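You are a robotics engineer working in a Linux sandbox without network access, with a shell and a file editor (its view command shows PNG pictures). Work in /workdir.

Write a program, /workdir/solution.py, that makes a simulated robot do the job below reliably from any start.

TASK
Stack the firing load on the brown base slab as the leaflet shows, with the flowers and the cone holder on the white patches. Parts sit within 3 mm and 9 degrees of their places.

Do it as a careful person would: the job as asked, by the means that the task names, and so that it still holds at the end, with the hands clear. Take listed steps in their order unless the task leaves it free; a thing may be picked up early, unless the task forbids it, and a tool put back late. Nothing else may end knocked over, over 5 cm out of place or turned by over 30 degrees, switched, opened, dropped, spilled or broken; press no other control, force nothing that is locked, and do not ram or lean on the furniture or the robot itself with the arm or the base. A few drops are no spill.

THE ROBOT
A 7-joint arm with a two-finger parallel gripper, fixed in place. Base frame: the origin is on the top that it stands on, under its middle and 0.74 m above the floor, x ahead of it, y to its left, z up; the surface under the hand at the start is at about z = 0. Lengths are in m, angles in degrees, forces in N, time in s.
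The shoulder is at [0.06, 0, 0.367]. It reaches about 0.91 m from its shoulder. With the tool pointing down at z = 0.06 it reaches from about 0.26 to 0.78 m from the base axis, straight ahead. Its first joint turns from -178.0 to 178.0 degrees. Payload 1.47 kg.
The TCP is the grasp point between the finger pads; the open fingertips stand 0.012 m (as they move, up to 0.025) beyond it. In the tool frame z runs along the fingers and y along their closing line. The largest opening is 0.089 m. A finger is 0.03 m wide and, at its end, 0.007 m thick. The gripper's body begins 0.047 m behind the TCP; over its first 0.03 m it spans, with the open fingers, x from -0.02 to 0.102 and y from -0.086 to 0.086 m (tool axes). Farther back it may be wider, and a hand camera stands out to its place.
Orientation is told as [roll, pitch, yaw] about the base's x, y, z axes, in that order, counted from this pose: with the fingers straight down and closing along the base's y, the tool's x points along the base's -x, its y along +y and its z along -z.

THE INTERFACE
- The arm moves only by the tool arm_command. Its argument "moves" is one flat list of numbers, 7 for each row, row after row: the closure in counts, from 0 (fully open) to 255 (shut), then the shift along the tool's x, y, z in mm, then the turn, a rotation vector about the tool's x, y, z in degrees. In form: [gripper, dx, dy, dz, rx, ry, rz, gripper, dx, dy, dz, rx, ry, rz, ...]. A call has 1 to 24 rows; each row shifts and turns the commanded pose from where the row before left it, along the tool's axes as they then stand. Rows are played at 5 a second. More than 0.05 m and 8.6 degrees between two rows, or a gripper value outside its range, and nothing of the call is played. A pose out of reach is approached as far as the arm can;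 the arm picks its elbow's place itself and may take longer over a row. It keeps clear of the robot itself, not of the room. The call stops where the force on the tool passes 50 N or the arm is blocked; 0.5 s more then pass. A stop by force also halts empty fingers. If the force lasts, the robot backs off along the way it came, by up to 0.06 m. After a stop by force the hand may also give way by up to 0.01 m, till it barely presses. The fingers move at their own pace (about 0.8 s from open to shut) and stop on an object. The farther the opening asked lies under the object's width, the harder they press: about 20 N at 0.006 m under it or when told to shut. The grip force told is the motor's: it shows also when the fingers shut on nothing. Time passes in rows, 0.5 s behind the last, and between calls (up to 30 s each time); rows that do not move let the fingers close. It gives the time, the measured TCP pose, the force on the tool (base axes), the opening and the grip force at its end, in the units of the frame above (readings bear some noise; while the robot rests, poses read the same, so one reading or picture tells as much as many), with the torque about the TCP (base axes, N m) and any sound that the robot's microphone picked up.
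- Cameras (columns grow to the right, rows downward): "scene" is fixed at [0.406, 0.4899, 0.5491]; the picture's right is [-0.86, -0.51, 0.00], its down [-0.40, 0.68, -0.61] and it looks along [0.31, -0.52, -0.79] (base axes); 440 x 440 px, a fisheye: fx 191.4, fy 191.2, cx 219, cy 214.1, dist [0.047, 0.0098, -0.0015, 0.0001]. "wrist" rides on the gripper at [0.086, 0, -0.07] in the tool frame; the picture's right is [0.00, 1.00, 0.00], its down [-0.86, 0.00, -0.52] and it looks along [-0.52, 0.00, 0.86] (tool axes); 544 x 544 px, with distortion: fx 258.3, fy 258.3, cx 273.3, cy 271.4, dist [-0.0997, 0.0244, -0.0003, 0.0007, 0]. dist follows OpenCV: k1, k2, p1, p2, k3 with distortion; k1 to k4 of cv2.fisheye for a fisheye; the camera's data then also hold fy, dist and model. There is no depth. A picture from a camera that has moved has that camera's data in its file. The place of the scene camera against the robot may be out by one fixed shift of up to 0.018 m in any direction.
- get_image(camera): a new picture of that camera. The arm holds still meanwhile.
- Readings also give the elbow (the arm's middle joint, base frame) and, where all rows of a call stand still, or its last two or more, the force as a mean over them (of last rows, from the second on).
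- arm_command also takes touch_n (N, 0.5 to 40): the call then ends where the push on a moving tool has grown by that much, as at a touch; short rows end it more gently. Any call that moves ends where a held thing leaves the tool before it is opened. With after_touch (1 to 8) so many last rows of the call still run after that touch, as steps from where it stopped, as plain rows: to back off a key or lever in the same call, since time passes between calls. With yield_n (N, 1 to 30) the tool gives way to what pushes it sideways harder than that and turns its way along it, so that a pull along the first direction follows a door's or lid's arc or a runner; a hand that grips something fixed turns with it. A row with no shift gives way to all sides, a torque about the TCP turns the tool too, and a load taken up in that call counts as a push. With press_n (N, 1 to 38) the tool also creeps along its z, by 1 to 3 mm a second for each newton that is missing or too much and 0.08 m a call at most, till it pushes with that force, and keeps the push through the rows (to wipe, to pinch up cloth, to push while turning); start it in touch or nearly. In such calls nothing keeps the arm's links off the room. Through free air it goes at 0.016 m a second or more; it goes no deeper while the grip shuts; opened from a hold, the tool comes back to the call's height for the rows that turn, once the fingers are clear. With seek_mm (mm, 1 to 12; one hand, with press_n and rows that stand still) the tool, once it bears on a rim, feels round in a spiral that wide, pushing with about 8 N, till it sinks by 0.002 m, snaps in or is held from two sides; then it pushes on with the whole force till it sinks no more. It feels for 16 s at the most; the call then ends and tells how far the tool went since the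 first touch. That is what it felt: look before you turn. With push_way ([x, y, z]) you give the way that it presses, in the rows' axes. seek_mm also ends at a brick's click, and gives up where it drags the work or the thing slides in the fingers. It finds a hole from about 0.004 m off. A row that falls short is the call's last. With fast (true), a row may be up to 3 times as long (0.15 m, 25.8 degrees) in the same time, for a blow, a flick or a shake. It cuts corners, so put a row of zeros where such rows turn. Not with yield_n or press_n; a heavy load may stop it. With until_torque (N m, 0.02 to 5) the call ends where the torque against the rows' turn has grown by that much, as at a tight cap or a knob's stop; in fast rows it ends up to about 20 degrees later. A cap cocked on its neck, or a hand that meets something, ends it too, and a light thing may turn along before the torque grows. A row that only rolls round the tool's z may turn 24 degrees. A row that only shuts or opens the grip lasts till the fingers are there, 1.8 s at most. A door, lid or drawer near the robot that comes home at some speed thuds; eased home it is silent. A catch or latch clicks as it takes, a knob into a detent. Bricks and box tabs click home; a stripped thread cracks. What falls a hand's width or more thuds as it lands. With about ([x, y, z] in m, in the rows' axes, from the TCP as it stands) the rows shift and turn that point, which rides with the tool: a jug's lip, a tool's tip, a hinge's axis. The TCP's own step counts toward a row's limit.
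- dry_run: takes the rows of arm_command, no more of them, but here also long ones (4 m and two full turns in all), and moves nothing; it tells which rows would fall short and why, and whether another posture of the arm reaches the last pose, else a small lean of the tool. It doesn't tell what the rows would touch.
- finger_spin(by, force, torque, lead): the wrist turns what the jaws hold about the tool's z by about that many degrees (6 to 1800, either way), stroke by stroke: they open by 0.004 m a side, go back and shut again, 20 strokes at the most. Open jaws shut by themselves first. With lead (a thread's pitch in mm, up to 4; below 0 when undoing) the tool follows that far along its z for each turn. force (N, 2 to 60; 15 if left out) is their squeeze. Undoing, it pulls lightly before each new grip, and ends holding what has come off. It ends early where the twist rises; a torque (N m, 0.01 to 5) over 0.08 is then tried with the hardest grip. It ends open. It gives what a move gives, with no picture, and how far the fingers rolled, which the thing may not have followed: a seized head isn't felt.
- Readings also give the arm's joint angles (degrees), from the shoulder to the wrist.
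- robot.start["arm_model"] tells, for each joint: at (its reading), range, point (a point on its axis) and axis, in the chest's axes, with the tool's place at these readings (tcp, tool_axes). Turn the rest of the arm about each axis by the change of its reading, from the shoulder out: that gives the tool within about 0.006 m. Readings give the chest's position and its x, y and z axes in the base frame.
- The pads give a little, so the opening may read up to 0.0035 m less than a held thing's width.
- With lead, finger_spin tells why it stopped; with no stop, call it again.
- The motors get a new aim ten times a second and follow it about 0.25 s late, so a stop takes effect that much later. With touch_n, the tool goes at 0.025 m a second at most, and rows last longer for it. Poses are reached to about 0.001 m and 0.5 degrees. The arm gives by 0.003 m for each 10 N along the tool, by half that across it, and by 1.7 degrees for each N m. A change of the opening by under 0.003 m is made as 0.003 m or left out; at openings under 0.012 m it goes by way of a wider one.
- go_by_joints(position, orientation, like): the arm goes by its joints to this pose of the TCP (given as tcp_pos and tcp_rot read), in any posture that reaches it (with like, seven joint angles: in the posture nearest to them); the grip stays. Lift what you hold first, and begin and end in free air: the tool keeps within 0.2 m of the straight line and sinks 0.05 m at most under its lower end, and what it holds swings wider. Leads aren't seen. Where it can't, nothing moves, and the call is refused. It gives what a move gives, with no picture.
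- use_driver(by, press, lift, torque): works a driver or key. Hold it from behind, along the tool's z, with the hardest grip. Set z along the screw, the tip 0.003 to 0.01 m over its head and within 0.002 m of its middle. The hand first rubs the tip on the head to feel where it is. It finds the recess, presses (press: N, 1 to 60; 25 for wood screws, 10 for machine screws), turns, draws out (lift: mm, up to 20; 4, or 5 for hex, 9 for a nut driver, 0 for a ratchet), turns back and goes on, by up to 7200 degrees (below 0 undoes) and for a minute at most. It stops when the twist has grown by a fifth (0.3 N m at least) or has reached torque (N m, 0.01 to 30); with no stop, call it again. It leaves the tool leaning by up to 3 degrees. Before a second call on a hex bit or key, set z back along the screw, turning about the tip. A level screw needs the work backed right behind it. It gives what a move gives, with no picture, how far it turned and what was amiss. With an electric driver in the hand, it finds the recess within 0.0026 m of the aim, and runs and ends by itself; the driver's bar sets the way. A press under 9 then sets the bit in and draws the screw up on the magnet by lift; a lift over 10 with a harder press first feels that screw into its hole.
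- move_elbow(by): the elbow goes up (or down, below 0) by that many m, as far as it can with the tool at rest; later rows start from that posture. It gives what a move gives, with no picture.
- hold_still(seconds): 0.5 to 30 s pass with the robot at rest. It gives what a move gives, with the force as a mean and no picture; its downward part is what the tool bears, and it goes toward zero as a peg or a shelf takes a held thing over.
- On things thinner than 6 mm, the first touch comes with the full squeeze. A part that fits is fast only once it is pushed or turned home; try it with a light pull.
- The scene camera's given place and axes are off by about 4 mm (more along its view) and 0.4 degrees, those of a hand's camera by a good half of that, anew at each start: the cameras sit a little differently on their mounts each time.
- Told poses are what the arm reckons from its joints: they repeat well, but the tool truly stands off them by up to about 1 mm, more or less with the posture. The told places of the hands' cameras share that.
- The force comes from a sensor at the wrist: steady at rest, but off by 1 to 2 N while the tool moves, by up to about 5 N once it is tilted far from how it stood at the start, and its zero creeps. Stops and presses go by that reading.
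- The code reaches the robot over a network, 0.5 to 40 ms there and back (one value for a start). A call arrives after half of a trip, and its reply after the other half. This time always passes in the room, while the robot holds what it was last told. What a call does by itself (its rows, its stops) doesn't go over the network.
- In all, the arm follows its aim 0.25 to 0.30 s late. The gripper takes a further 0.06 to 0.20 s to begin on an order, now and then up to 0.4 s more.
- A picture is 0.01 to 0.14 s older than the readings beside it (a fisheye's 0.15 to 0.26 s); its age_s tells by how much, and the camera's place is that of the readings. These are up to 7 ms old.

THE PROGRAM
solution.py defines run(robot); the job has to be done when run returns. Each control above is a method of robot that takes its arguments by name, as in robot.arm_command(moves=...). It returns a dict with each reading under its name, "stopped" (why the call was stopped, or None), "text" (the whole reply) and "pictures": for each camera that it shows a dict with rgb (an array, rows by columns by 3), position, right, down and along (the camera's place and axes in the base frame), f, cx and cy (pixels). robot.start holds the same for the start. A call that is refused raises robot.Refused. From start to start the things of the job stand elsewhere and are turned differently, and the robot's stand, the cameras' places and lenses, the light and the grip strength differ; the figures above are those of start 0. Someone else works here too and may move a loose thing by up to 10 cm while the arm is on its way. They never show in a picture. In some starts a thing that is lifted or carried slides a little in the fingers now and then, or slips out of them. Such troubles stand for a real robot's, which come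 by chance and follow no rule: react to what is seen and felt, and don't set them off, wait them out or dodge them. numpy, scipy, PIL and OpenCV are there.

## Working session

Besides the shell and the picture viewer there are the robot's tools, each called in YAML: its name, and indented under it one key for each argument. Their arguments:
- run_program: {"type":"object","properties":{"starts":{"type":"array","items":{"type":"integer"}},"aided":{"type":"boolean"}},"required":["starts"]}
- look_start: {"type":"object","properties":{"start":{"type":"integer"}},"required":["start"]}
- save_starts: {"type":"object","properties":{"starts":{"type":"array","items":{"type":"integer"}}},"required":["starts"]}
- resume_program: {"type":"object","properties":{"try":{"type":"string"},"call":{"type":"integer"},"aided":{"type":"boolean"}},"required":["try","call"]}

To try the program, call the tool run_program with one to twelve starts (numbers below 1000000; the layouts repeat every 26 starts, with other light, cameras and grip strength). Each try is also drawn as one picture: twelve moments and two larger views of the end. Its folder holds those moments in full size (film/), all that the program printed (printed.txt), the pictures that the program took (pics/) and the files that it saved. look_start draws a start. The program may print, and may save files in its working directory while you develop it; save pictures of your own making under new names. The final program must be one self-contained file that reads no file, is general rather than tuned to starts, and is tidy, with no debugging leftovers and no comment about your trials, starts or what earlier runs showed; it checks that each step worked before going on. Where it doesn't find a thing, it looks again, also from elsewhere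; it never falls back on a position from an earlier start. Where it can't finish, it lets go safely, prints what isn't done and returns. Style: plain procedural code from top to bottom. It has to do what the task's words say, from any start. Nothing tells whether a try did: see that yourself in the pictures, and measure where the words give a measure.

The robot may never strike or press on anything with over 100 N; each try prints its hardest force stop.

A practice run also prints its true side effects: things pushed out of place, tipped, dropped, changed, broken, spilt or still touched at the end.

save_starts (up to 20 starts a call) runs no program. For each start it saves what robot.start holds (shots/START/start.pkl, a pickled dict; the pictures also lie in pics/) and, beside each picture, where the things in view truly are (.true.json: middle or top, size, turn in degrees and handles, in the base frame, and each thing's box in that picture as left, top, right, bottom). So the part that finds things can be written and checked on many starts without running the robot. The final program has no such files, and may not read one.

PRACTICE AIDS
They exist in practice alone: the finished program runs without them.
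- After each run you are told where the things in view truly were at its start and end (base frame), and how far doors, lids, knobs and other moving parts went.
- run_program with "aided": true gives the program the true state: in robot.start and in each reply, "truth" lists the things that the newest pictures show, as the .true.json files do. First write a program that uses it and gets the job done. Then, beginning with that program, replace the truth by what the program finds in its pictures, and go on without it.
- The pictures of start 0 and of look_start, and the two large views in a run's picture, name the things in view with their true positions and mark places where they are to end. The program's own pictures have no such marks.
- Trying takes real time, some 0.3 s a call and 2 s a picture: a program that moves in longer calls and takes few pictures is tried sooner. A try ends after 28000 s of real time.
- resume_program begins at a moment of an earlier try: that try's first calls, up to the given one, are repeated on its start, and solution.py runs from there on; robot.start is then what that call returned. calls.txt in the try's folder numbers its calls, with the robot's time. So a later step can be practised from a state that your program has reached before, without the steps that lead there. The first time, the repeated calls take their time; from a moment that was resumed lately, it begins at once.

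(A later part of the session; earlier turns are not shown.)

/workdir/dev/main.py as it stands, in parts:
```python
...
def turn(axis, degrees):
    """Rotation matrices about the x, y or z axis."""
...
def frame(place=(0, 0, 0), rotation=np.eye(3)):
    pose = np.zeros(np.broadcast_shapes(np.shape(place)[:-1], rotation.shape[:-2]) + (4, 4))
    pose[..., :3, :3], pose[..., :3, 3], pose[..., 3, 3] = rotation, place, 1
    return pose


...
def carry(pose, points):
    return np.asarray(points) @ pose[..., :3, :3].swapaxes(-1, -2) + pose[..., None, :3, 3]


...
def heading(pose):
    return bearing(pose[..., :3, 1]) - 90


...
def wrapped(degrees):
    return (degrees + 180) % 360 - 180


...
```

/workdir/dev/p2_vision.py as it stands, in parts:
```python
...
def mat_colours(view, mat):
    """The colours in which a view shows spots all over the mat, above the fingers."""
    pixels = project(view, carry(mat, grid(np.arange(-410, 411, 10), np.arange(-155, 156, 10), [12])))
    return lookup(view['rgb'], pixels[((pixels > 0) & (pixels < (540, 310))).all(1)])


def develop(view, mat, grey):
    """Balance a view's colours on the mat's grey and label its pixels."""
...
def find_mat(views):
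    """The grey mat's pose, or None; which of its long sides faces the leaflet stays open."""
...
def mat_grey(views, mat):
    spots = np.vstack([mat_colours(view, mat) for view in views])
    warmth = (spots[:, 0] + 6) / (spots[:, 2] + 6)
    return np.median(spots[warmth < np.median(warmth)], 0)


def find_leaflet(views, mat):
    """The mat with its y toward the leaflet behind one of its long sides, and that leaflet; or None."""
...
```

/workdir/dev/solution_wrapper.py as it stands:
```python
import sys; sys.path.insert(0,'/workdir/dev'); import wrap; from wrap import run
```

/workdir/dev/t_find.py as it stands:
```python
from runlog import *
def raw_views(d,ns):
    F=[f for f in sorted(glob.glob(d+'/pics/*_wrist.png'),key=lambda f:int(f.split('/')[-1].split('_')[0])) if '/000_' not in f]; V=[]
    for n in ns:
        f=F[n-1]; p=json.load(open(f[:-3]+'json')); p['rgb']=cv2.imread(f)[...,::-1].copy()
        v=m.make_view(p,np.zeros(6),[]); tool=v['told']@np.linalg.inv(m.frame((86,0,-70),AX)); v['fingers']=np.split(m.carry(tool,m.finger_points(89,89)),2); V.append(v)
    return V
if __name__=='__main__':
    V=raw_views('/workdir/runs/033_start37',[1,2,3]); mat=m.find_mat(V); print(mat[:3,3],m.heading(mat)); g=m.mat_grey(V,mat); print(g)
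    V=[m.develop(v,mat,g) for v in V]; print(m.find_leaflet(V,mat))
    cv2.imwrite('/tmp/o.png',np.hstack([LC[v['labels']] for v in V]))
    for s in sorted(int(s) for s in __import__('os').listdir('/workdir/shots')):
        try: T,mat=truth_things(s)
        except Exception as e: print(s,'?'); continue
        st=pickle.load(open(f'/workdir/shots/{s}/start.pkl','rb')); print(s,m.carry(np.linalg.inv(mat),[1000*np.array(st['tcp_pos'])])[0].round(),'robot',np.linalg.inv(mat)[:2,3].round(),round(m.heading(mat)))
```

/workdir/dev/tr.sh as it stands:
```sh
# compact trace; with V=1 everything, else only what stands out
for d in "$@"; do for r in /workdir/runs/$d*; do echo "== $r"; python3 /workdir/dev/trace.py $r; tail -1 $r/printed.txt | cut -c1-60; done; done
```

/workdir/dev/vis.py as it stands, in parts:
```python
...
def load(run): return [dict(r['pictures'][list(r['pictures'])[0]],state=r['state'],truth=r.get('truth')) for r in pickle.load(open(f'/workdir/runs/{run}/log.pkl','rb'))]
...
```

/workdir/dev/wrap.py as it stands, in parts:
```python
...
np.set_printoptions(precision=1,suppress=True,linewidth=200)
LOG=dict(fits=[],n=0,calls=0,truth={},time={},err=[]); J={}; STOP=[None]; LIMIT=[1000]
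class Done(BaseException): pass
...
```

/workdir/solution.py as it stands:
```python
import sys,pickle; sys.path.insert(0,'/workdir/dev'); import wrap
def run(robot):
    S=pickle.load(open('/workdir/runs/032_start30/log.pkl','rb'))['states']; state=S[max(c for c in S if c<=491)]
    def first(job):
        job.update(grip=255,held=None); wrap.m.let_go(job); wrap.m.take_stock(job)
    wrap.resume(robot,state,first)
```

resume_program:
  try: "032_start30"
  call: 491
  aided: true

```text
start 30: the program ran to its end; ended at 859 s after 112 calls; force stops 0; side effects: none; picture: runs/036_start30/film.png
truly, at the start (base frame, m): kiln base slab middle [0.448, -0.341, 0.026], turned 91.0 degrees; tall kiln prop middle [0.569, -0.195, 0.056], turned 166.0 degrees; tall kiln prop middle [0.384, -0.036, 0.056], turned 171.0 degrees; tall kiln prop middle [0.317, 0.063, 0.056], turned 22.0 degrees; kiln shelf board middle [0.556, -0.589, 0.029], turned 91.0 degrees; short kiln prop middle [0.255, -0.074, 0.012], turned 92.0 degrees; short kiln prop middle [0.494, 0.061, 0.047], turned 179.0 degrees; short kiln prop middle [0.455, 0.051, 0.047], turned -3.0 degrees; kiln shelf board middle [0.391, -0.592, 0.029], turned 91.0 degrees; unfired rose middle [0.455, -0.045, 0.03], turned -94.0 degrees; unfired dahlia middle [0.571, 0.042, 0.028], turned -111.0 degrees; unfired peony middle [0.322, -0.4, 0.03], turned 174.0 degrees; cone holder middle [0.569, -0.431, 0.02], turned 60.0 degrees; green firing cone middle [0.575, -0.018, 0.041], turned 91.0 degrees; white firing cone middle [0.577, -0.158, 0.041], turned 91.0 degrees; blue firing cone middle [0.576, -0.088, 0.041], turned 91.0 degrees
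truly, at the end (base frame, m): kiln base slab middle [0.448, -0.341, 0.026], turned 91.0 degrees; tall kiln prop middle [0.399, -0.342, 0.074], turned 171.0 degrees; tall kiln prop middle [0.494, -0.268, 0.074], turned 99.0 degrees; kiln shelf board middle [0.449, -0.341, 0.105], turned 91.0 degrees; short kiln prop middle [0.494, -0.269, 0.144], turned -42.0 degrees; short kiln prop middle [0.497, -0.412, 0.144], turned -132.0 degrees; short kiln prop middle [0.399, -0.343, 0.144], turned 77.0 degrees; kiln shelf board middle [0.449, -0.341, 0.166], turned 91.0 degrees; unfired rose middle [0.42, -0.287, 0.048], turned -76.0 degrees; unfired peony middle [0.429, -0.288, 0.127], turned 167.0 degrees; cone holder middle [0.491, -0.34, 0.038], turned 91.0 degrees; blue firing cone middle [0.49, -0.311, 0.063], turned 91.0 degrees; kiln ware board middle [0.468, -0.34, 0.012], turned 91.0 degrees; firing load leaflet middle [0.179, -0.345, 0.133], turned 91.0 degrees
calls 112 pics 29 253s {'arm_command': 75, 'go_by_joints': 86, 'hold_still': 29, 'get_image': 18}
```

```bash
cd /workdir/dev; python score.py 036; cp solution_wrapper.py ../solution.py; sed -i 's/LIMIT=\[1000\]/LIMIT=[1300]/' wrap.py
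```

```text
036_start30 ro 1.1 ho 1.0 gr 0.7 wh 0.3 bl 0.8 ta 1.0 ta 0.4 ta 0.4 bo 1.0 da 1.6 pe 0.6 sh 1.4 sh 0.6 sh 1.0 bo 1.0
```

run_program:
  starts: [37,31,38,40,41,42,43,44,45,46]
  aided: true

```text
start 37: the program ran to its end; ended at 739 s after 506 calls; force stops 0; side effects: none; picture: runs/037_start37/film.png
truly, at the start (base frame, m): kiln base slab middle [0.458, 0.45, 0.026], turned -176.0 degrees; tall kiln prop middle [0.277, 0.344, 0.056], turned -58.0 degrees; tall kiln prop middle [0.102, 0.391, 0.056], turned -8.0 degrees; tall kiln prop middle [0.04, 0.541, 0.056], turned 125.0 degrees; kiln shelf board middle [0.68, 0.538, 0.029], turned 180.0 degrees; short kiln prop middle [0.359, 0.578, 0.047], turned -170.0 degrees; short kiln prop middle [0.093, 0.603, 0.047], turned -93.0 degrees; short kiln prop middle [0.059, 0.375, 0.047], turned -81.0 degrees; kiln shelf board middle [0.68, 0.373, 0.029], turned 180.0 degrees; unfired rose middle [0.163, 0.366, 0.03], turned 72.0 degrees; unfired dahlia middle [0.08, 0.485, 0.028], turned 180.0 degrees; unfired peony middle [0.279, 0.461, 0.03], turned -5.0 degrees; cone holder middle [0.43, 0.565, 0.02], turned -180.0 degrees; green firing cone middle [0.11, 0.568, 0.041], turned 180.0 degrees; white firing cone middle [0.25, 0.568, 0.041], turned 180.0 degrees; blue firing cone middle [0.18, 0.568, 0.041], turned 180.0 degrees
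truly, at the end (base frame, m): kiln base slab middle [0.458, 0.45, 0.026], turned -176.0 degrees; kiln shelf board middle [0.459, 0.451, 0.105], turned -176.0 degrees; short kiln prop middle [0.462, 0.401, 0.144], turned -114.0 degrees; short kiln prop middle [0.528, 0.502, 0.144], turned -56.0 degrees; short kiln prop middle [0.384, 0.493, 0.144], turned -1.0 degrees; kiln shelf board middle [0.46, 0.451, 0.166], turned -176.0 degrees; unfired rose middle [0.406, 0.42, 0.048], turned 89.0 degrees; unfired peony middle [0.407, 0.431, 0.127], turned -4.0 degrees; cone holder middle [0.456, 0.493, 0.038], turned -176.0 degrees; blue firing cone middle [0.427, 0.49, 0.063], turned -176.0 degrees; kiln ware board middle [0.43, 0.455, 0.012], turned 180.0 degrees; firing load leaflet middle [0.526, 0.163, 0.133], turned 177.0 degrees
calls 506 pics 94 1078s {'arm_command': 544, 'go_by_joints': 196, 'hold_still': 98, 'get_image': 72}

start 31: the program ran to its end; ended at 874 s after 599 calls; force stops 0; side effects: none; picture: runs/037_start31/film.png
truly, at the start (base frame, m): kiln base slab middle [0.54, 0.008, 0.026], turned 134.0 degrees; tall kiln prop middle [0.352, 0.157, 0.056], turned 3.0 degrees; tall kiln prop middle [0.183, 0.206, 0.056], turned 120.0 degrees; tall kiln prop middle [0.221, 0.187, 0.056], turned 134.0 degrees; kiln shelf board middle [0.787, -0.1, 0.029], turned 134.0 degrees; short kiln prop middle [0.206, 0.091, 0.012], turned 135.0 degrees; short kiln prop middle [0.306, 0.206, 0.047], turned 65.0 degrees; short kiln prop middle [0.275, 0.239, 0.047], turned 134.0 degrees; kiln shelf board middle [0.669, -0.215, 0.029], turned 134.0 degrees; unfired rose middle [0.392, 0.234, 0.03], turned 134.0 degrees; unfired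 dahlia middle [0.357, 0.374, 0.028], turned 159.0 degrees; unfired peony middle [0.428, -0.038, 0.03], turned -32.0 degrees; cone holder middle [0.667, 0.057, 0.02], turned 168.0 degrees; green firing cone middle [0.413, 0.331, 0.041], turned 134.0 degrees; white firing cone middle [0.51, 0.23, 0.041], turned 134.0 degrees; blue firing cone middle [0.462, 0.28, 0.041], turned 134.0 degrees
truly, at the end (base frame, m): kiln base slab middle [0.54, 0.008, 0.026], turned 134.0 degrees; tall kiln prop middle [0.504, -0.026, 0.074], turned 59.0 degrees; kiln shelf board middle [0.541, 0.008, 0.166], turned 134.0 degrees; short kiln prop middle [0.525, 0.093, 0.144], turned 66.0 degrees; short kiln prop middle [0.624, -0.011, 0.144], turned 124.0 degrees; short kiln prop middle [0.505, -0.026, 0.144], turned -112.0 degrees; kiln shelf board middle [0.541, 0.008, 0.105], turned 134.0 degrees; unfired rose middle [0.481, 0.03, 0.048], turned -174.0 degrees; unfired dahlia middle [0.566, -0.043, 0.125], turned 166.0 degrees; unfired peony middle [0.491, 0.035, 0.127], turned -29.0 degrees; kiln ware board middle [0.554, 0.022, 0.012], turned 134.0 degrees; firing load leaflet middle [0.362, -0.199, 0.133], turned 134.0 degrees
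Setback: the holder is not where it was seen
calls 599 pics 117 1253s {'arm_command': 551, 'go_by_joints': 295, 'hold_still': 116, 'get_image': 89}

start 38: the program ran to its end; ended at 162 s after 121 calls; force stops 0; side effects: none; picture: runs/037_start38/film.png
truly, at the start (base frame, m): kiln base slab middle [0.543, 0.004, 0.026], turned 136.0 degrees; tall kiln prop middle [0.322, 0.112, 0.056], turned 5.0 degrees; tall kiln prop middle [0.239, 0.13, 0.056], turned -57.0 degrees; tall kiln prop middle [0.292, 0.329, 0.056], turned -118.0 degrees; kiln shelf board middle [0.794, -0.096, 0.029], turned 136.0 degrees; short kiln prop middle [0.466, -0.076, 0.047], turned -9.0 degrees; short kiln prop middle [0.331, 0.241, 0.047], turned -165.0 degrees; short kiln prop middle [0.261, 0.246, 0.047], turned 103.0 degrees; kiln shelf board middle [0.68, -0.214, 0.029], turned 136.0 degrees; unfired rose middle [0.387, 0.225, 0.03], turned 136.0 degrees; unfired dahlia middle [0.338, 0.372, 0.028], turned 149.0 degrees; unfired peony middle [0.163, 0.2, 0.03], turned -128.0 degrees; cone holder middle [0.699, 0.025, 0.02], turned 105.0 degrees; green firing cone middle [0.405, 0.322, 0.041], turned 136.0 degrees; blue firing cone middle [0.455, 0.273, 0.041], turned 136.0 degrees
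truly, at the end (base frame, m): kiln base slab middle [0.543, 0.004, 0.026], turned 136.0 degrees; tall kiln prop middle [0.322, 0.112, 0.056], turned 5.0 degrees; tall kiln prop middle [0.239, 0.13, 0.056], turned -57.0 degrees; tall kiln prop middle [0.292, 0.329, 0.056], turned -118.0 degrees; kiln shelf board middle [0.794, -0.096, 0.029], turned 136.0 degrees; short kiln prop middle [0.466, -0.076, 0.047], turned -9.0 degrees; short kiln prop middle [0.331, 0.241, 0.047], turned -165.0 degrees; short kiln prop middle [0.261, 0.246, 0.047], turned 103.0 degrees; kiln shelf board middle [0.68, -0.214, 0.029], turned 136.0 degrees; unfired rose middle [0.387, 0.225, 0.03], turned 136.0 degrees; unfired dahlia middle [0.338, 0.372, 0.028], turned 149.0 degrees; unfired peony middle [0.163, 0.2, 0.03], turned -128.0 degrees; cone holder middle [0.699, 0.025, 0.02], turned 105.0 degrees; green firing cone middle [0.405, 0.322, 0.041], turned 136.0 degrees; white firing cone middle [0.505, 0.224, 0.041], turned 136.0 degrees; blue firing cone middle [0.455, 0.273, 0.041], turned 136.0 degrees
Setback: the mat and the leaflet are not to be seen
Setback: the mat and the leaflet are not to be seen
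Setback: the arm finds no way
Setback: the arm finds no way
Setback: the arm finds no way
calls 121 pics 34 201s {'arm_command': 8, 'go_by_joints': 95, 'hold_still': 36, 'get_image': 31}

start 40: the program ran to its end; ended at 668 s after 471 calls; force stops 0; side effects: none; picture: runs/037_start40/film.png
truly, at the start (base frame, m): kiln base slab middle [0.436, -0.438, 0.026], turned 89.0 degrees; tall kiln prop middle [0.304, -0.231, 0.056], turned -136.0 degrees; tall kiln prop middle [0.363, -0.154, 0.056], turned -157.0 degrees; tall kiln prop middle [0.319, -0.03, 0.056], turned -126.0 degrees; kiln shelf board middle [0.534, -0.69, 0.029], turned 89.0 degrees; short kiln prop middle [0.6, -0.437, 0.047], turned 180.0 degrees; short kiln prop middle [0.535, -0.147, 0.047], turned -21.0 degrees; short kiln prop middle [0.317, -0.131, 0.047], turned 146.0 degrees; kiln shelf board middle [0.369, -0.687, 0.029], turned 89.0 degrees; unfired rose middle [0.577, -0.035, 0.03], turned 130.0 degrees; unfired dahlia middle [0.452, -0.158, 0.028], turned 92.0 degrees; unfired peony middle [0.323, -0.356, 0.03], turned 37.0 degrees; cone holder middle [0.543, -0.516, 0.02], turned 73.0 degrees; white firing cone middle [0.572, -0.261, 0.041], turned 89.0 degrees; firing load leaflet middle [0.172, -0.377, 0.133], turned 90.0 degrees; kiln ware board middle [0.456, -0.439, 0.012], turned 89.0 degrees
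truly, at the end (base frame, m): kiln base slab middle [0.436, -0.438, 0.026], turned 89.0 degrees; kiln shelf board middle [0.437, -0.438, 0.105], turned 88.0 degrees; short kiln prop middle [0.387, -0.437, 0.144], turned -178.0 degrees; short kiln prop middle [0.482, -0.512, 0.144], turned 20.0 degrees; kiln shelf board middle [0.437, -0.439, 0.166], turned 89.0 degrees; cone holder middle [0.479, -0.44, 0.038], turned 89.0 degrees; blue firing cone middle [0.479, -0.411, 0.063], turned 89.0 degrees; kiln ware board middle [0.456, -0.439, 0.012], turned 89.0 degrees; firing load leaflet middle [0.172, -0.377, 0.133], turned 90.0 degrees
calls 471 pics 87 1001s {'arm_command': 503, 'go_by_joints': 178, 'hold_still': 91, 'get_image': 76}

start 41: the program ran to its end; ended at 657 s after 434 calls; force stops 0; side effects: none; picture: runs/037_start41/film.png
truly, at the start (base frame, m): kiln base slab middle [0.43, 0.435, 0.026], turned 180.0 degrees; tall kiln prop middle [0.29, 0.494, 0.056], turned -135.0 degrees; tall kiln prop middle [0.046, 0.404, 0.056], turned -3.0 degrees; tall kiln prop middle [0.13, 0.512, 0.056], turned -85.0 degrees; kiln shelf board middle [0.68, 0.538, 0.029], turned 180.0 degrees; short kiln prop middle [0.499, 0.296, 0.047], turned 55.0 degrees; short kiln prop middle [0.103, 0.314, 0.047], turned -76.0 degrees; short kiln prop middle [0.109, 0.363, 0.047], turned -157.0 degrees; kiln shelf board middle [0.68, 0.373, 0.029], turned 180.0 degrees; unfired rose middle [0.026, 0.317, 0.03], turned -154.0 degrees; unfired dahlia middle [0.028, 0.462, 0.028], turned 112.0 degrees; unfired peony middle [0.189, 0.472, 0.03], turned -84.0 degrees; cone holder middle [0.494, 0.567, 0.02], turned -165.0 degrees; green firing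 cone middle [0.11, 0.568, 0.041], turned 180.0 degrees; white firing cone middle [0.25, 0.568, 0.041], turned 180.0 degrees; blue firing cone middle [0.18, 0.568, 0.041], turned 180.0 degrees
truly, at the end (base frame, m): kiln base slab middle [0.43, 0.435, 0.026], turned 180.0 degrees; tall kiln prop middle [0.502, 0.482, 0.074], turned 0.0 degrees; tall kiln prop middle [0.358, 0.483, 0.074], turned -77.0 degrees; kiln shelf board middle [0.43, 0.436, 0.105], turned 180.0 degrees; short kiln prop middle [0.502, 0.483, 0.144], turned 61.0 degrees; short kiln prop middle [0.358, 0.483, 0.144], turned -79.0 degrees; short kiln prop middle [0.43, 0.386, 0.144], turned -51.0 degrees; kiln shelf board middle [0.43, 0.435, 0.166], turned 180.0 degrees; unfired rose middle [0.375, 0.407, 0.048], turned -73.0 degrees; unfired peony middle [0.377, 0.418, 0.127], turned -3.0 degrees; cone holder middle [0.43, 0.477, 0.038], turned 180.0 degrees; blue firing cone middle [0.401, 0.477, 0.063], turned 179.0 degrees; kiln ware board middle [0.43, 0.455, 0.012], turned 180.0 degrees; firing load leaflet middle [0.43, 0.17, 0.133], turned 180.0 degrees
calls 434 pics 80 994s {'arm_command': 480, 'go_by_joints': 171, 'hold_still': 87, 'get_image': 66}

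start 42: the program ran to its end; ended at 1025 s after 644 calls; force stops 0; side effects: none; picture: runs/037_start42/film.png
truly, at the start (base frame, m): kiln base slab middle [0.429, 0.432, 0.026], turned 179.0 degrees; tall kiln prop middle [0.336, 0.602, 0.056], turned 12.0 degrees; tall kiln prop middle [0.053, 0.578, 0.056], turned -44.0 degrees; tall kiln prop middle [0.134, 0.343, 0.056], turned 29.0 degrees; kiln shelf board middle [0.68, 0.533, 0.029], turned 179.0 degrees; short kiln prop middle [0.227, 0.321, 0.047], turned -80.0 degrees; short kiln prop middle [0.022, 0.467, 0.047], turned 68.0 degrees; short kiln prop middle [0.043, 0.419, 0.047], turned 73.0 degrees; kiln shelf board middle [0.678, 0.368, 0.029], turned 179.0 degrees; unfired rose middle [0.164, 0.486, 0.03], turned 179.0 degrees; unfired dahlia middle [0.079, 0.486, 0.028], turned 179.0 degrees; unfired peony middle [0.268, 0.511, 0.03], turned -82.0 degrees; cone holder middle [0.456, 0.551, 0.02], turned -163.0 degrees; green firing cone middle [0.11, 0.568, 0.041], turned 179.0 degrees; white firing cone middle [0.25, 0.567, 0.041], turned 179.0 degrees; blue firing cone middle [0.18, 0.568, 0.041], turned 179.0 degrees
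truly, at the end (base frame, m): kiln base slab middle [0.429, 0.433, 0.026], turned 179.0 degrees; tall kiln prop middle [0.502, 0.479, 0.074], turned 15.0 degrees; kiln shelf board middle [0.43, 0.433, 0.105], turned 179.0 degrees; short kiln prop middle [0.358, 0.481, 0.144], turned 3.0 degrees; short kiln prop middle [0.429, 0.383, 0.144], turned 153.0 degrees; short kiln prop middle [0.502, 0.479, 0.144], turned 124.0 degrees; kiln shelf board middle [0.43, 0.433, 0.166], turned 179.0 degrees; unfired rose middle [0.374, 0.406, 0.048], turned 171.0 degrees; unfired peony middle [0.376, 0.417, 0.127], turned -5.0 degrees; cone holder middle [0.43, 0.475, 0.038], turned 179.0 degrees; blue firing cone middle [0.401, 0.475, 0.063], turned 179.0 degrees; kiln ware board middle [0.429, 0.453, 0.012], turned 179.0 degrees; firing load leaflet middle [0.423, 0.163, 0.133], turned 179.0 degrees
Setback: the tall prop slipped out of the fingers
calls 644 pics 126 1419s {'arm_command': 615, 'go_by_joints': 306, 'hold_still': 122, 'get_image': 93}

start 43: the program ran to its end; ended at 702 s after 494 calls; force stops 0; side effects: none; picture: runs/037_start43/film.png
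truly, at the start (base frame, m): kiln base slab middle [0.612, -0.067, 0.026], turned 135.0 degrees; tall kiln prop middle [0.631, 0.105, 0.056], turned 152.0 degrees; tall kiln prop middle [0.318, 0.071, 0.056], turned 9.0 degrees; tall kiln prop middle [0.252, 0.13, 0.056], turned -160.0 degrees; kiln shelf board middle [0.861, -0.171, 0.029], turned 135.0 degrees; short kiln prop middle [0.271, 0.251, 0.013], turned -133.0 degrees; short kiln prop middle [0.453, 0.333, 0.047], turned -47.0 degrees; short kiln prop middle [0.363, 0.087, 0.047], turned 133.0 degrees; kiln shelf board middle [0.745, -0.288, 0.029], turned 135.0 degrees; unfired rose middle [0.475, 0.169, 0.03], turned -83.0 degrees; unfired dahlia middle [0.376, 0.228, 0.028], turned 150.0 degrees; unfired peony middle [0.441, -0.042, 0.03], turned 71.0 degrees; cone holder middle [0.701, 0.011, 0.02], turned 162.0 degrees; green firing cone middle [0.479, 0.253, 0.041], turned 135.0 degrees; white firing cone middle [0.578, 0.154, 0.041], turned 135.0 degrees; blue firing cone middle [0.529, 0.204, 0.041], turned 135.0 degrees
truly, at the end (base frame, m): kiln base slab middle [0.612, -0.067, 0.026], turned 135.0 degrees; tall kiln prop middle [0.696, -0.085, 0.074], turned 126.0 degrees; tall kiln prop middle [0.594, 0.017, 0.074], turned -31.0 degrees; kiln shelf board middle [0.612, -0.067, 0.105], turned 135.0 degrees; short kiln prop middle [0.595, 0.017, 0.144], turned -94.0 degrees; short kiln prop middle [0.577, -0.102, 0.144], turned -45.0 degrees; short kiln prop middle [0.697, -0.084, 0.144], turned -176.0 degrees; kiln shelf board middle [0.612, -0.067, 0.166], turned 135.0 degrees; unfired rose middle [0.553, -0.048, 0.048], turned -58.0 degrees; unfired peony middle [0.562, -0.041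, 0.127], turned 73.0 degrees; cone holder middle [0.643, -0.037, 0.038], turned 135.0 degrees; blue firing cone middle [0.622, -0.017, 0.063], turned 135.0 degrees; kiln ware board middle [0.626, -0.053, 0.012], turned 135.0 degrees; firing load leaflet middle [0.437, -0.274, 0.133], turned 136.0 degrees
calls 494 pics 90 1027s {'arm_command': 495, 'go_by_joints': 191, 'hold_still': 94, 'get_image': 71}

start 44: the program ran to its end; ended at 670 s after 458 calls; force stops 0; side effects: none; picture: runs/037_start44/film.png
truly, at the start (base frame, m): kiln base slab middle [0.612, -0.067, 0.026], turned 135.0 degrees; tall kiln prop middle [0.52, -0.141, 0.056], turned 129.0 degrees; tall kiln prop middle [0.307, 0.184, 0.056], turned -2.0 degrees; tall kiln prop middle [0.433, 0.292, 0.056], turned 84.0 degrees; kiln shelf board middle [0.861, -0.171, 0.029], turned 135.0 degrees; short kiln prop middle [0.513, 0.291, 0.047], turned 175.0 degrees; short kiln prop middle [0.25, 0.145, 0.047], turned -117.0 degrees; short kiln prop middle [0.339, 0.12, 0.047], turned -145.0 degrees; kiln shelf board middle [0.745, -0.288, 0.029], turned 135.0 degrees; unfired rose middle [0.437, 0.14, 0.03], turned -24.0 degrees; unfired dahlia middle [0.399, 0.216, 0.028], turned 135.0 degrees; unfired peony middle [0.503, 0.066, 0.03], turned 95.0 degrees; cone holder middle [0.686, 0.048, 0.02], turned -99.0 degrees; green firing cone middle [0.479, 0.253, 0.041], turned 135.0 degrees; white firing cone middle [0.578, 0.154, 0.041], turned 135.0 degrees; blue firing cone middle [0.529, 0.204, 0.041], turned 135.0 degrees
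truly, at the end (base frame, m): kiln base slab middle [0.612, -0.067, 0.026], turned 135.0 degrees; tall kiln prop middle [0.594, 0.017, 0.074], turned 117.0 degrees; kiln shelf board middle [0.612, -0.067, 0.105], turned 135.0 degrees; short kiln prop middle [0.577, -0.102, 0.144], turned 173.0 degrees; short kiln prop middle [0.595, 0.017, 0.144], turned -114.0 degrees; short kiln prop middle [0.696, -0.085, 0.144], turned -130.0 degrees; kiln shelf board middle [0.612, -0.068, 0.166], turned 135.0 degrees; unfired rose middle [0.554, -0.049, 0.048], turned -23.0 degrees; cone holder middle [0.643, -0.038, 0.038], turned 135.0 degrees; blue firing cone middle [0.622, -0.017, 0.063], turned 135.0 degrees; kiln ware board middle [0.626, -0.053, 0.012], turned 135.0 degrees; firing load leaflet middle [0.441, -0.274, 0.133], turned 133.0 degrees
calls 458 pics 85 978s {'arm_command': 483, 'go_by_joints': 179, 'hold_still': 87, 'get_image': 65}

start 45: the program ran to its end; ended at 661 s after 451 calls; force stops 0; side effects: none; picture: runs/037_start45/film.png
truly, at the start (base frame, m): kiln base slab middle [0.625, -0.08, 0.026], turned 156.0 degrees; tall kiln prop middle [0.44, 0.072, 0.056], turned 24.0 degrees; tall kiln prop middle [0.338, 0.06, 0.056], turned -158.0 degrees; tall kiln prop middle [0.399, 0.151, 0.056], turned -127.0 degrees; kiln shelf board middle [0.867, -0.173, 0.029], turned 134.0 degrees; short kiln prop middle [0.669, 0.111, 0.047], turned 62.0 degrees; short kiln prop middle [0.384, 0.081, 0.047], turned -175.0 degrees; short kiln prop middle [0.32, 0.192, 0.047], turned -123.0 degrees; kiln shelf board middle [0.749, -0.289, 0.029], turned 134.0 degrees; unfired rose middle [0.436, 0.321, 0.03], turned -159.0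 degrees; unfired dahlia middle [0.447, 0.181, 0.028], turned -56.0 degrees; unfired peony middle [0.512, 0.086, 0.03], turned -144.0 degrees; cone holder middle [0.711, 0.024, 0.02], turned 134.0 degrees; green firing cone middle [0.489, 0.254, 0.041], turned 134.0 degrees; white firing cone middle [0.587, 0.154, 0.041], turned 134.0 degrees; blue firing cone middle [0.538, 0.204, 0.041], turned 134.0 degrees
truly, at the end (base frame, m): kiln base slab middle [0.625, -0.08, 0.026], turned 156.0 degrees; tall kiln prop middle [0.605, -0.126, 0.074], turned -102.0 degrees; kiln shelf board middle [0.626, -0.08, 0.105], turned 156.0 degrees; short kiln prop middle [0.711, -0.067, 0.144], turned 125.0 degrees; short kiln prop middle [0.606, -0.126, 0.144], turned -162.0 degrees; kiln shelf board middle [0.626, -0.08, 0.166], turned 156.0 degrees; unfired peony middle [0.57, -0.074, 0.127], turned -76.0 degrees; cone holder middle [0.644, -0.042, 0.038], turned 156.0 degrees; blue firing cone middle [0.617, -0.03, 0.063], turned 156.0 degrees; kiln ware board middle [0.633, -0.053, 0.012], turned 134.0 degrees; firing load leaflet middle [0.43, -0.273, 0.133], turned 139.0 degrees
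calls 451 pics 85 1005s {'arm_command': 486, 'go_by_joints': 181, 'hold_still': 86, 'get_image': 68}

start 46: the program ran to its end; ended at 850 s after 572 calls; force stops 0; side effects: none; picture: runs/037_start46/film.png
truly, at the start (base frame, m): kiln base slab middle [0.612, -0.067, 0.026], turned 135.0 degrees; tall kiln prop middle [0.606, 0.192, 0.056], turned 2.0 degrees; tall kiln prop middle [0.491, 0.299, 0.056], turned -159.0 degrees; tall kiln prop middle [0.254, 0.146, 0.056], turned -175.0 degrees; kiln shelf board middle [0.861, -0.171, 0.029], turned 135.0 degrees; short kiln prop middle [0.445, -0.088, 0.047], turned 142.0 degrees; short kiln prop middle [0.361, 0.103, 0.047], turned 13.0 degrees; short kiln prop middle [0.314, 0.069, 0.047], turned 21.0 degrees; kiln shelf board middle [0.745, -0.288, 0.029], turned 135.0 degrees; unfired rose middle [0.46, 0.157, 0.03], turned 135.0 degrees; unfired dahlia middle [0.416, 0.31, 0.028], turned 39.0 degrees; unfired peony middle [0.41, 0.05, 0.03], turned -172.0 degrees; cone holder middle [0.704, 0.025, 0.02], turned 135.0 degrees; green firing cone middle [0.479, 0.253, 0.041], turned 135.0 degrees; white firing cone middle [0.578, 0.154, 0.041], turned 135.0 degrees; blue firing cone middle [0.529, 0.204, 0.041], turned 135.0 degrees
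truly, at the end (base frame, m): kiln base slab middle [0.612, -0.067, 0.026], turned 135.0 degrees; tall kiln prop middle [0.595, 0.017, 0.074], turned 7.0 degrees; kiln shelf board middle [0.612, -0.066, 0.105], turned 135.0 degrees; short kiln prop middle [0.577, -0.102, 0.144], turned 27.0 degrees; short kiln prop middle [0.696, -0.085, 0.144], turned 0.0 degrees; short kiln prop middle [0.595, 0.017, 0.144], turned 66.0 degrees; kiln shelf board middle [0.613, -0.067, 0.166], turned 135.0 degrees; unfired rose middle [0.554, -0.047, 0.048], turned 123.0 degrees; unfired peony middle [0.562, -0.042, 0.127], turned -66.0 degrees; cone holder middle [0.642, -0.037, 0.038], turned 134.0 degrees; white firing cone middle [0.641, -0.037, 0.063], turned 134.0 degrees; blue firing cone middle [0.621, -0.017, 0.063], turned 134.0 degrees; kiln ware board middle [0.626, -0.053, 0.012], turned 135.0 degrees; firing load leaflet middle [0.406, -0.246, 0.133], turned 136.0 degrees
Setback: the tall prop is not where it was seen
calls 572 pics 110 1230s {'arm_command': 548, 'go_by_joints': 271, 'hold_still': 114, 'get_image': 84}
```

```bash
cd /workdir/dev; python score.py 037; sh tr.sh 037_start31 037_start42 037_start46 | cut -c1-230; grep REFUSED ../runs/037_start38/trace.txt | cut -c1-150 | head -5; cat > t_find3.py <<'EOF'
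from t_find import *
ims=[]
for d in sorted(glob.glob('/workdir/runs/037_*')):
    V=raw_views(d,[1,2,3,4]); L=pickle.load(open(d+'/log.pkl','rb')); T=[t for n in range(1,5) for t in L['truth'][n] or [] if 'ware' in t['name']][0]
    mat=m.find_mat(V)
    if mat is None: print(d[-7:],'None'); true=m.frame((*np.array(T['centre'][:2])*1000,0),m.turn('z',T['yaw'])); print(m.mat_grey(V,true),[np.median(m.mat_colours(v,true),0) for v in V])
    else:
        g=m.mat_grey(V,mat); W=[m.develop(v,mat,g) for v in V]; fx=m.find_leaflet(W,mat); print(d[-7:],(mat[:2,3]-np.array(T['centre'][:2])*1000),round(m.wrapped(2*(m.heading(mat)-T['yaw']))/2),g,fx and round(fx[1]['support'],2))
    if 'start38' in d: cv2.imwrite('/tmp/o.png',cv2.resize(np.vstack([np.hstack([v['rgb'][:460,:,::-1].astype(np.uint8) for v in V])]+([np.hstack([LC[v['labels']][:460] for v in V])] if mat is not None else [])),None,fx=.7,fy=.7,interpolation=cv2.INTER_AREA))
EOF
python t_find3.py 2>&1 | grep -v -i warn
```

```text
037_start31 ro 1.9 ho 1.9 gr 1.9 wh 1.0 bl 1.1 ta 0.7 ta 1.3 ta 0.5 bo 1.0 da 1.6 pe 1.5 sh 1.2 sh 0.3 sh 1.2 bo 1.0
037_start37 ro 1.9 ho 1.3 gr 0.9 wh 0.8 bl 0.7 ta 1.1 ta 0.4 ta 0.9 bo 1.4 da 1.0 pe 3.0 sh 1.1 sh 1.3 sh 1.3 bo 2.2
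== /workdir/runs/037_start31
46 p14 mount [-1.18, 0.75, 2.8, -0.11, -0.05, 0.23]
46 p14 survey short prop L 0.60, dahlia L 0.52 19
ro C
83 p22 holder [666 57 19] y-192 p-0; holder s0.03 [0.6 2.2]; REQ ('hold_still', '', [0.6662, 0.0578, 0.1039], [-0.5, 0.0, 0.3], 0.0363)
88 p23 ## Setback: the holder is not where it was seen
125 p35 survey short prop L 0.51 19
C C ho gr wh
200 p48 blue [464 282 41] y-48 p-0; off [0.2 -1.5]
C ho C ta ta ta C bo da pe C da C sh sh
499 p101 study short prop s0.75 tilt 91
499 p101 short [206 92 13] y-135 p30 lying; SET DOWN [323.2 278.3 25.1] tilt 91
529 p106 study short prop s0.87 tilt 90
529 p106 short [355 260 25] y-212 p30 lying; SET DOWN [570.3 164. 12.] tilt 0
sh C bo
calls 599 pics 117 1253s {'arm_command': 551, 'go_by_joints'
== /workdir/runs/037_start42
46 p14 mount [2.01, 2.01, 2.22, 0.02, -0.01, -0.07]
46 p14 survey 19
56 p17 board [680 533 28] y-181 p-54; SET DOWN [622.6 533.5 24.] tilt 0
93 p25 survey 19
102 p28 board [679 368 28] y-181 p-48; SET DOWN [620.8 367.5 24.] tilt 0
139 p36 survey 19
ro C ho
198 p47 green [111 571 41] y-181 p-0; off [-1.6 -0.1]
wh bl C ho C ta
315 p66 tall [336 603 56] y-186 p-0; gap 5.5 [-0.2 -0.1]; gap 5.5 [-0.1 -0.1]; gap 14.5 [-0.2 0.2]; gap 5.2 [0.5 0.]
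ta
355 p70 STOP arm_command stopped in row 3: the held thing left the tool
355 p70 ## Setback: the tall prop slipped out of the fingers
375 p76 survey 19
C ta C
409 p83 board [624 534 28] y-181 p-31; hand s0.92 [0.3 -0.3 -0.6] ry-3.2
443 p90 dahlia [80 486 28] y-159 p-0; off [-1.3 -1.5]
pe
498 p99 CHECK AGAIN
pe C da C sh
571 p114 short [43 419 47] y-187 p-0; off [-1.8 0.4]
sh C bo
calls 644 pics 126 1419s {'arm_command': 615, 'go_by_joints'
== /workdir/runs/037_start46
46 p14 mount [-1.28, 0.61, 0.15, -0.08, -0.02, -0.16]
46 p14 survey tall prop 0.47 19
ro C ho gr
125 p28 tall [606 192 56] y-138 p-0; SET DOWN [483.5 117.5 12.] tilt 0
wh bl C
193 p38 tall [489 304 44] y-245 p-0; tall s0.59 [-3. 2.]; gap -3.2 [0.6 0.5]; THERE? False [[6, 6, 6, 6, 6, 6, 6]]
213 p41 CHECK THERE? False [[6, 6, 6, 6, 6, 6, 6], [1, 1, 1, 1, 1, 1, 1]]; AGAIN
C
226 p45 tall [576 -103 74] y-225 p0; tall s0.03 [1.4 4.]; REQ ('hold_still', '', [0.5762, -0.1021, 0.1625], [0.7, 0.4, 0.1], 0.0376)
231 p46 ## Setback: the tall prop is not where it was seen
250 p52 survey tall prop L 0.93 19
C C ta
282 p59 tall [253 147 56] y-141 p18; gap 5.4 [-0.1 -0.3]
315 p65 study tall prop s0.88 tilt 90
315 p65 tall [624 -144 43] y-221 p24 lying; SET DOWN [632. 96.3 12.] tilt 0
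ta C
362 p72 board [861 -171 28] y-225 p-42;
378 p74 REFUSED go_by_joints it found no way there; nothing moved [-1. 16.5 -0.3 126.5 -82.3 27.7 116.8]
da pe C da C sh sh sh C bo
calls 572 pics 110 1230s {'arm_command': 548, 'go_by_joints'
[96 p30 141s] REFUSED go_by_joints it found no way there; nothing moved [163.3  -8.4   0.  145.2 -11.3  82.1 -12.1]
[98 p30 143s] REFUSED go_by_joints it found no way there; nothing moved [163.3  -8.4   0.  145.2 -11.3  82.1 -12.1]
[99 p30 143s] REFUSED go_by_joints it found no way there; nothing moved [138.5 -11.    1.8 144.2  -5.   78.1 -42.1]
[107 p32 151s] REFUSED go_by_joints it found no way there; nothing moved [170.  -18.6  17.9 154.1  -7.6  81.5 -17.1]
[108 p32 151s] REFUSED go_by_joints it found no way there; nothing moved [121.  -16.9   9.4 145.8   1.9  74.7 -77.6]
Traceback (most recent call last):
  File "/workdir/dev/t_find3.py", line 4, in <module>
    V=raw_views(d,[1,2,3,4]); L=pickle.load(open(d+'/log.pkl','rb')); T=[t for n in range(1,5) for t in L['truth'][n] or [] if 'ware' in t['name']][0]
                                                                        ~~~~~~~~~~~~~~~~~~~~~~~~~~~~~~~~~~~~~~~~~~~~~~~~~~~~~~~~~~~~~~~~~~~~~~~~~~~^^^
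IndexError: list index out of rangeTraceback (most recent call last):
  File "/workdir/dev/score.py", line 21, in <module>
    for d in sorted(glob.glob(f'/workdir/runs/{a}*')): score(d)
                                                       ~~~~~^^^
  File "/workdir/dev/score.py", line 7, in score
    est=[t for t in L['things'] if t['kind']=='slab'][0]['pose']
        ~~~~~~~~~~~~~~~~~~~~~~~~~~~~~~~~~~~~~~~~~~~~~^^^
IndexError: list index out of range
```

```bash
cd /workdir/dev; sed -i "s/    est=\[t for t in L\['things'\] if t\['kind'\]=='slab'\]\[0\]\['pose'\]/    if not any(t['kind']=='slab' for t in L['things']): return\n&/" score.py; python score.py 037 | tail -7; cat > t_find3.py <<'EOF'
from t_find import *
def true_mat(L):
    T=[t for n in L['truth'] for t in L['truth'][n] or [] if 'ware' in t['name']]
    if T: return m.frame((*np.array(T[0]['centre'][:2])*1000,0),m.turn('z',T[0]['yaw']))
    B={tuple(t['centre']):t for n in range(1,5) for t in L['truth'][n] or [] if 'shelf' in t['name']}; B=list(B.values())
    return m.frame((np.array(B[0]['centre'])+B[1]['centre'])*(500,500,0),m.turn('z',B[0]['yaw']))@m.frame((250,0,0))
def err(true,mat):
    e=np.linalg.inv(true)@mat; return f"({e[0,3]:.0f},{e[1,3]:.0f},{m.wrapped(2*m.heading(e))/2:.0f})"
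if __name__=='__main__':
  ims=[]
  for d in sorted(glob.glob('/workdir/runs/037_*')):
    V=raw_views(d,[1,2,3,4]); L=pickle.load(open(d+'/log.pkl','rb')); true=true_mat(L)
    mat=m.find_mat(V); g=m.mat_grey(V,mat if mat is not None else true); W=[m.develop(v,mat if mat is not None else true,g) for v in V]; fx=mat is not None and m.find_leaflet(W,mat)
    print(d[-7:],mat is not None and err(true,mat),'grey',g,m.mat_grey(V,true),'leaf',fx and round(fx[1]['support'],2),'final',L['mat'] is not None and err(true,L['mat']),'start',m.carry(np.linalg.inv(true),[V[0]['pose'][:3,3]])[0].round())
    if 'start38' in d or 'start42' in d: ims.append(np.hstack([v['rgb'][:460,:,::-1].astype(np.uint8) for v in V]))
  cv2.imwrite('/tmp/o.png',cv2.resize(np.vstack(ims),None,fx=.75,fy=.75,interpolation=cv2.INTER_AREA))
EOF
python t_find3.py 2>&1 | grep -v -i warn
```

```text
037_start40 ro 0.5 ho 1.5 gr 1.4 wh 1.2 bl 1.3 ta 0.0 ta 0.4 ta 0.6 bo 1.0 da 0.4 pe 1.1 sh 1.0 sh 1.2 sh 1.2 bo 1.4
037_start41 ro 0.2 ho 0.1 gr 0.4 wh 0.3 bl 0.2 ta 1.0 ta 0.3 ta 0.8 bo 1.0 da 1.6 pe 1.3 sh 1.0 sh 1.2 sh 0.8 bo 0.0
037_start42 ro 0.5 ho 0.5 gr 0.8 wh 0.9 bl 0.5 ta 0.6 ta 0.5 ta 0.5 bo 1.0 da 0.7 pe 1.8 sh 0.6 sh 0.5 sh 0.5 bo 1.0
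037_start43 ro 0.3 ho 1.3 gr 1.0 wh 0.7 bl 1.0 ta 0.7 ta 0.3 ta 0.4 bo 0.0 da 0.6 pe 1.0 sh 0.5 sh 1.1 sh 0.7 bo 0.0
037_start44 ro 1.3 ho 1.4 gr 1.4 wh 0.7 bl 0.9 ta 0.5 ta 0.3 ta 0.4 bo 0.0 da 0.4 pe 1.2 sh 0.5 sh 0.3 sh 0.6 bo 1.0
037_start45 ro 0.4 ho 1.8 gr 1.5 wh 0.9 bl 1.4 ta 0.6 ta 1.1 ta 0.6 bo 1.0 da 1.2 pe 1.7 sh 1.5 sh 1.1 sh 1.5 bo 1.0
037_start46 ro 1.2 ho 0.4 gr 0.1 wh 0.7 bl 0.0 ta 0.7 ta 0.7 ta 0.7 bo 1.0 da 0.5 pe 1.0 sh 0.5 sh 0.4 sh 0.7 bo 1.0
start31 (9,-2,0) grey [81. 85. 84.] [81. 85. 84.] leaf 0.59 final (1,0,-0) start [239.   8. 500.]
start37 (0,-4,0) grey [107. 102.  97.] [107. 102.  97.] leaf 0.1 final (1,0,-0) start [204. 120. 500.]
start38 False grey [ 91. 100. 100.] [ 91. 100. 100.] leaf False final (489,193,85) start [402. -11. 500.]
start40 (-1,6,-1) grey [118. 116. 110.] [118. 116. 109.] leaf 0.33 final (1,-0,-0) start [ 61. 356. 500.]
start41 (0,-4,0) grey [86. 84. 78.] [86. 85. 78.] leaf 0.51 final (1,1,-0) start [138. 163. 500.]
start42 (59,3,1) grey [94. 92. 89.] [94. 92. 89.] leaf 0.65 final (57,-0,0) start [451.  96. 500.]
start43 (-8,2,-1) grey [94. 89. 83.] [94. 89. 83.] leaf 0.39 final (0,-1,-0) start [109. 183. 500.]
start44 (6,2,-1) grey [117. 112. 101.] [117. 112. 101.] leaf 0.62 final (0,-1,-0) start [106. 190. 500.]
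start45 (4,0,0) grey [150. 139. 120.] [150. 139. 120.] leaf 0.07 final (0,0,0) start [414.   1. 500.]
start46 (6,2,-1) grey [106. 108. 110.] [109. 110. 112.] leaf 0.36 final (1,0,-0) start [486.  -8. 500.]
```

View /tmp/o.png

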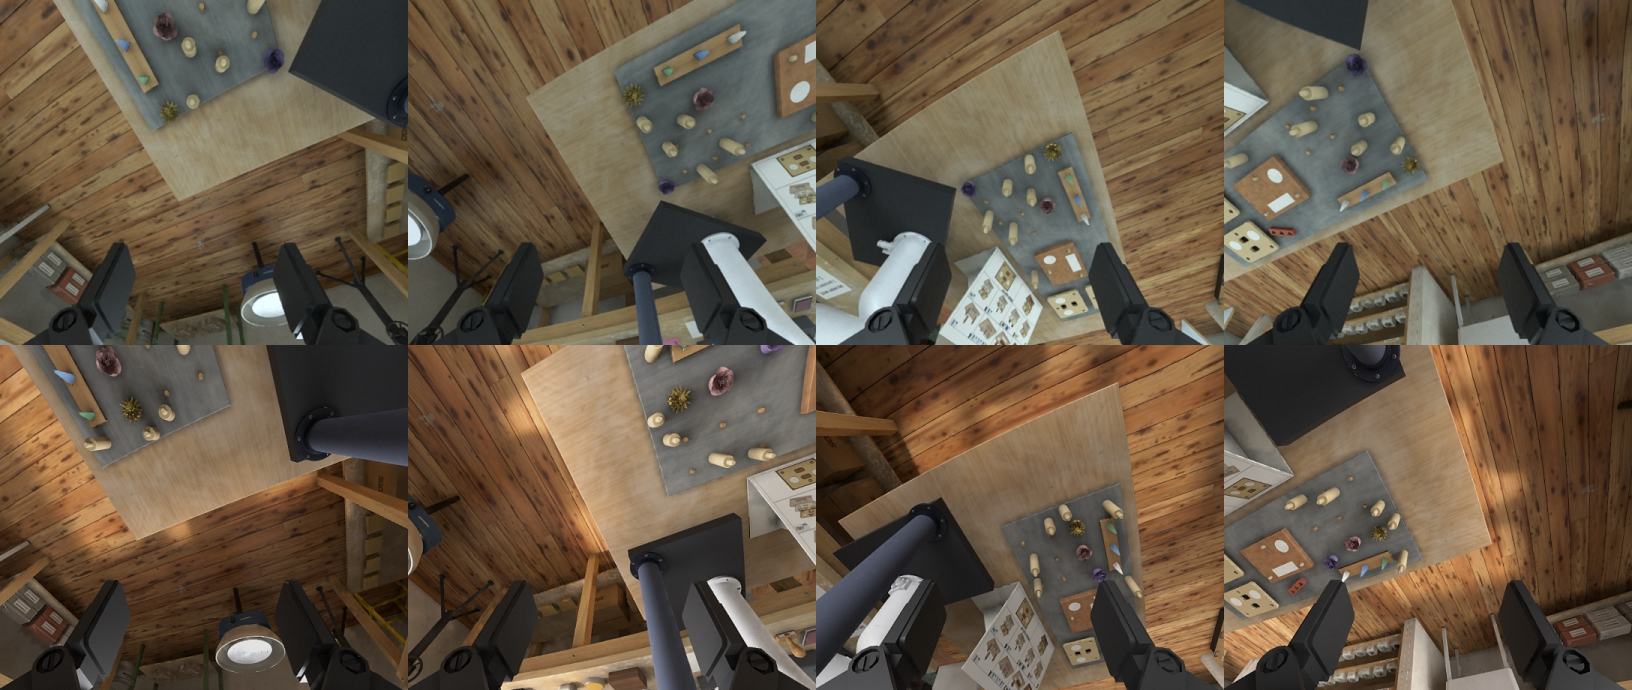

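```bash
cd /workdir; ls; ls dev; wc -l dev/p*.py dev/main.py
```

```text
dev
pics
runs
shots
solution.py
start0
__pycache__
build.sh
cal.pkl
data.py
ed.py
kin.py
lib.py
main.py
mkresume.sh
mont.py
old
p1_geometry.py
p2_vision.py
p3_arm.py
p4_look.py
p5_job.py
pics.py
runlog.py
score.py
short.sh
solution_wrapper.py
t_abs.py
t_ba.py
t_cal.py
t_cmp.py
t_cone.py
t_cone2.py
t_cone3.py
t_cone4.py
t_conf.py
t_err.py
t_err2.py
t_find.py
t_find2.py
t_find3.py
t_hand.py
t_hand2.py
t_hand3.py
t_hand4.py
t_hand5.py
t_hold.py
t_jolt.py
t_leaf.py
t_lying.py
t_peek.py
t_peek2.py
t_plan.py
t_replay.py
t_shape.py
t_sight.py
t_stray.py
t_stray2.py
t_stray3.py
t_stray4.py
t_stray5.py
t_surv.py
t_why.py
tr.sh
trace.py
vis.py
wrap.py
   206 dev/p1_geometry.py
   443 dev/p2_vision.py
   206 dev/p3_arm.py
   153 dev/p4_look.py
   425 dev/p5_job.py
     4 dev/pics.py
  1433 dev/main.py
  2870 total
```

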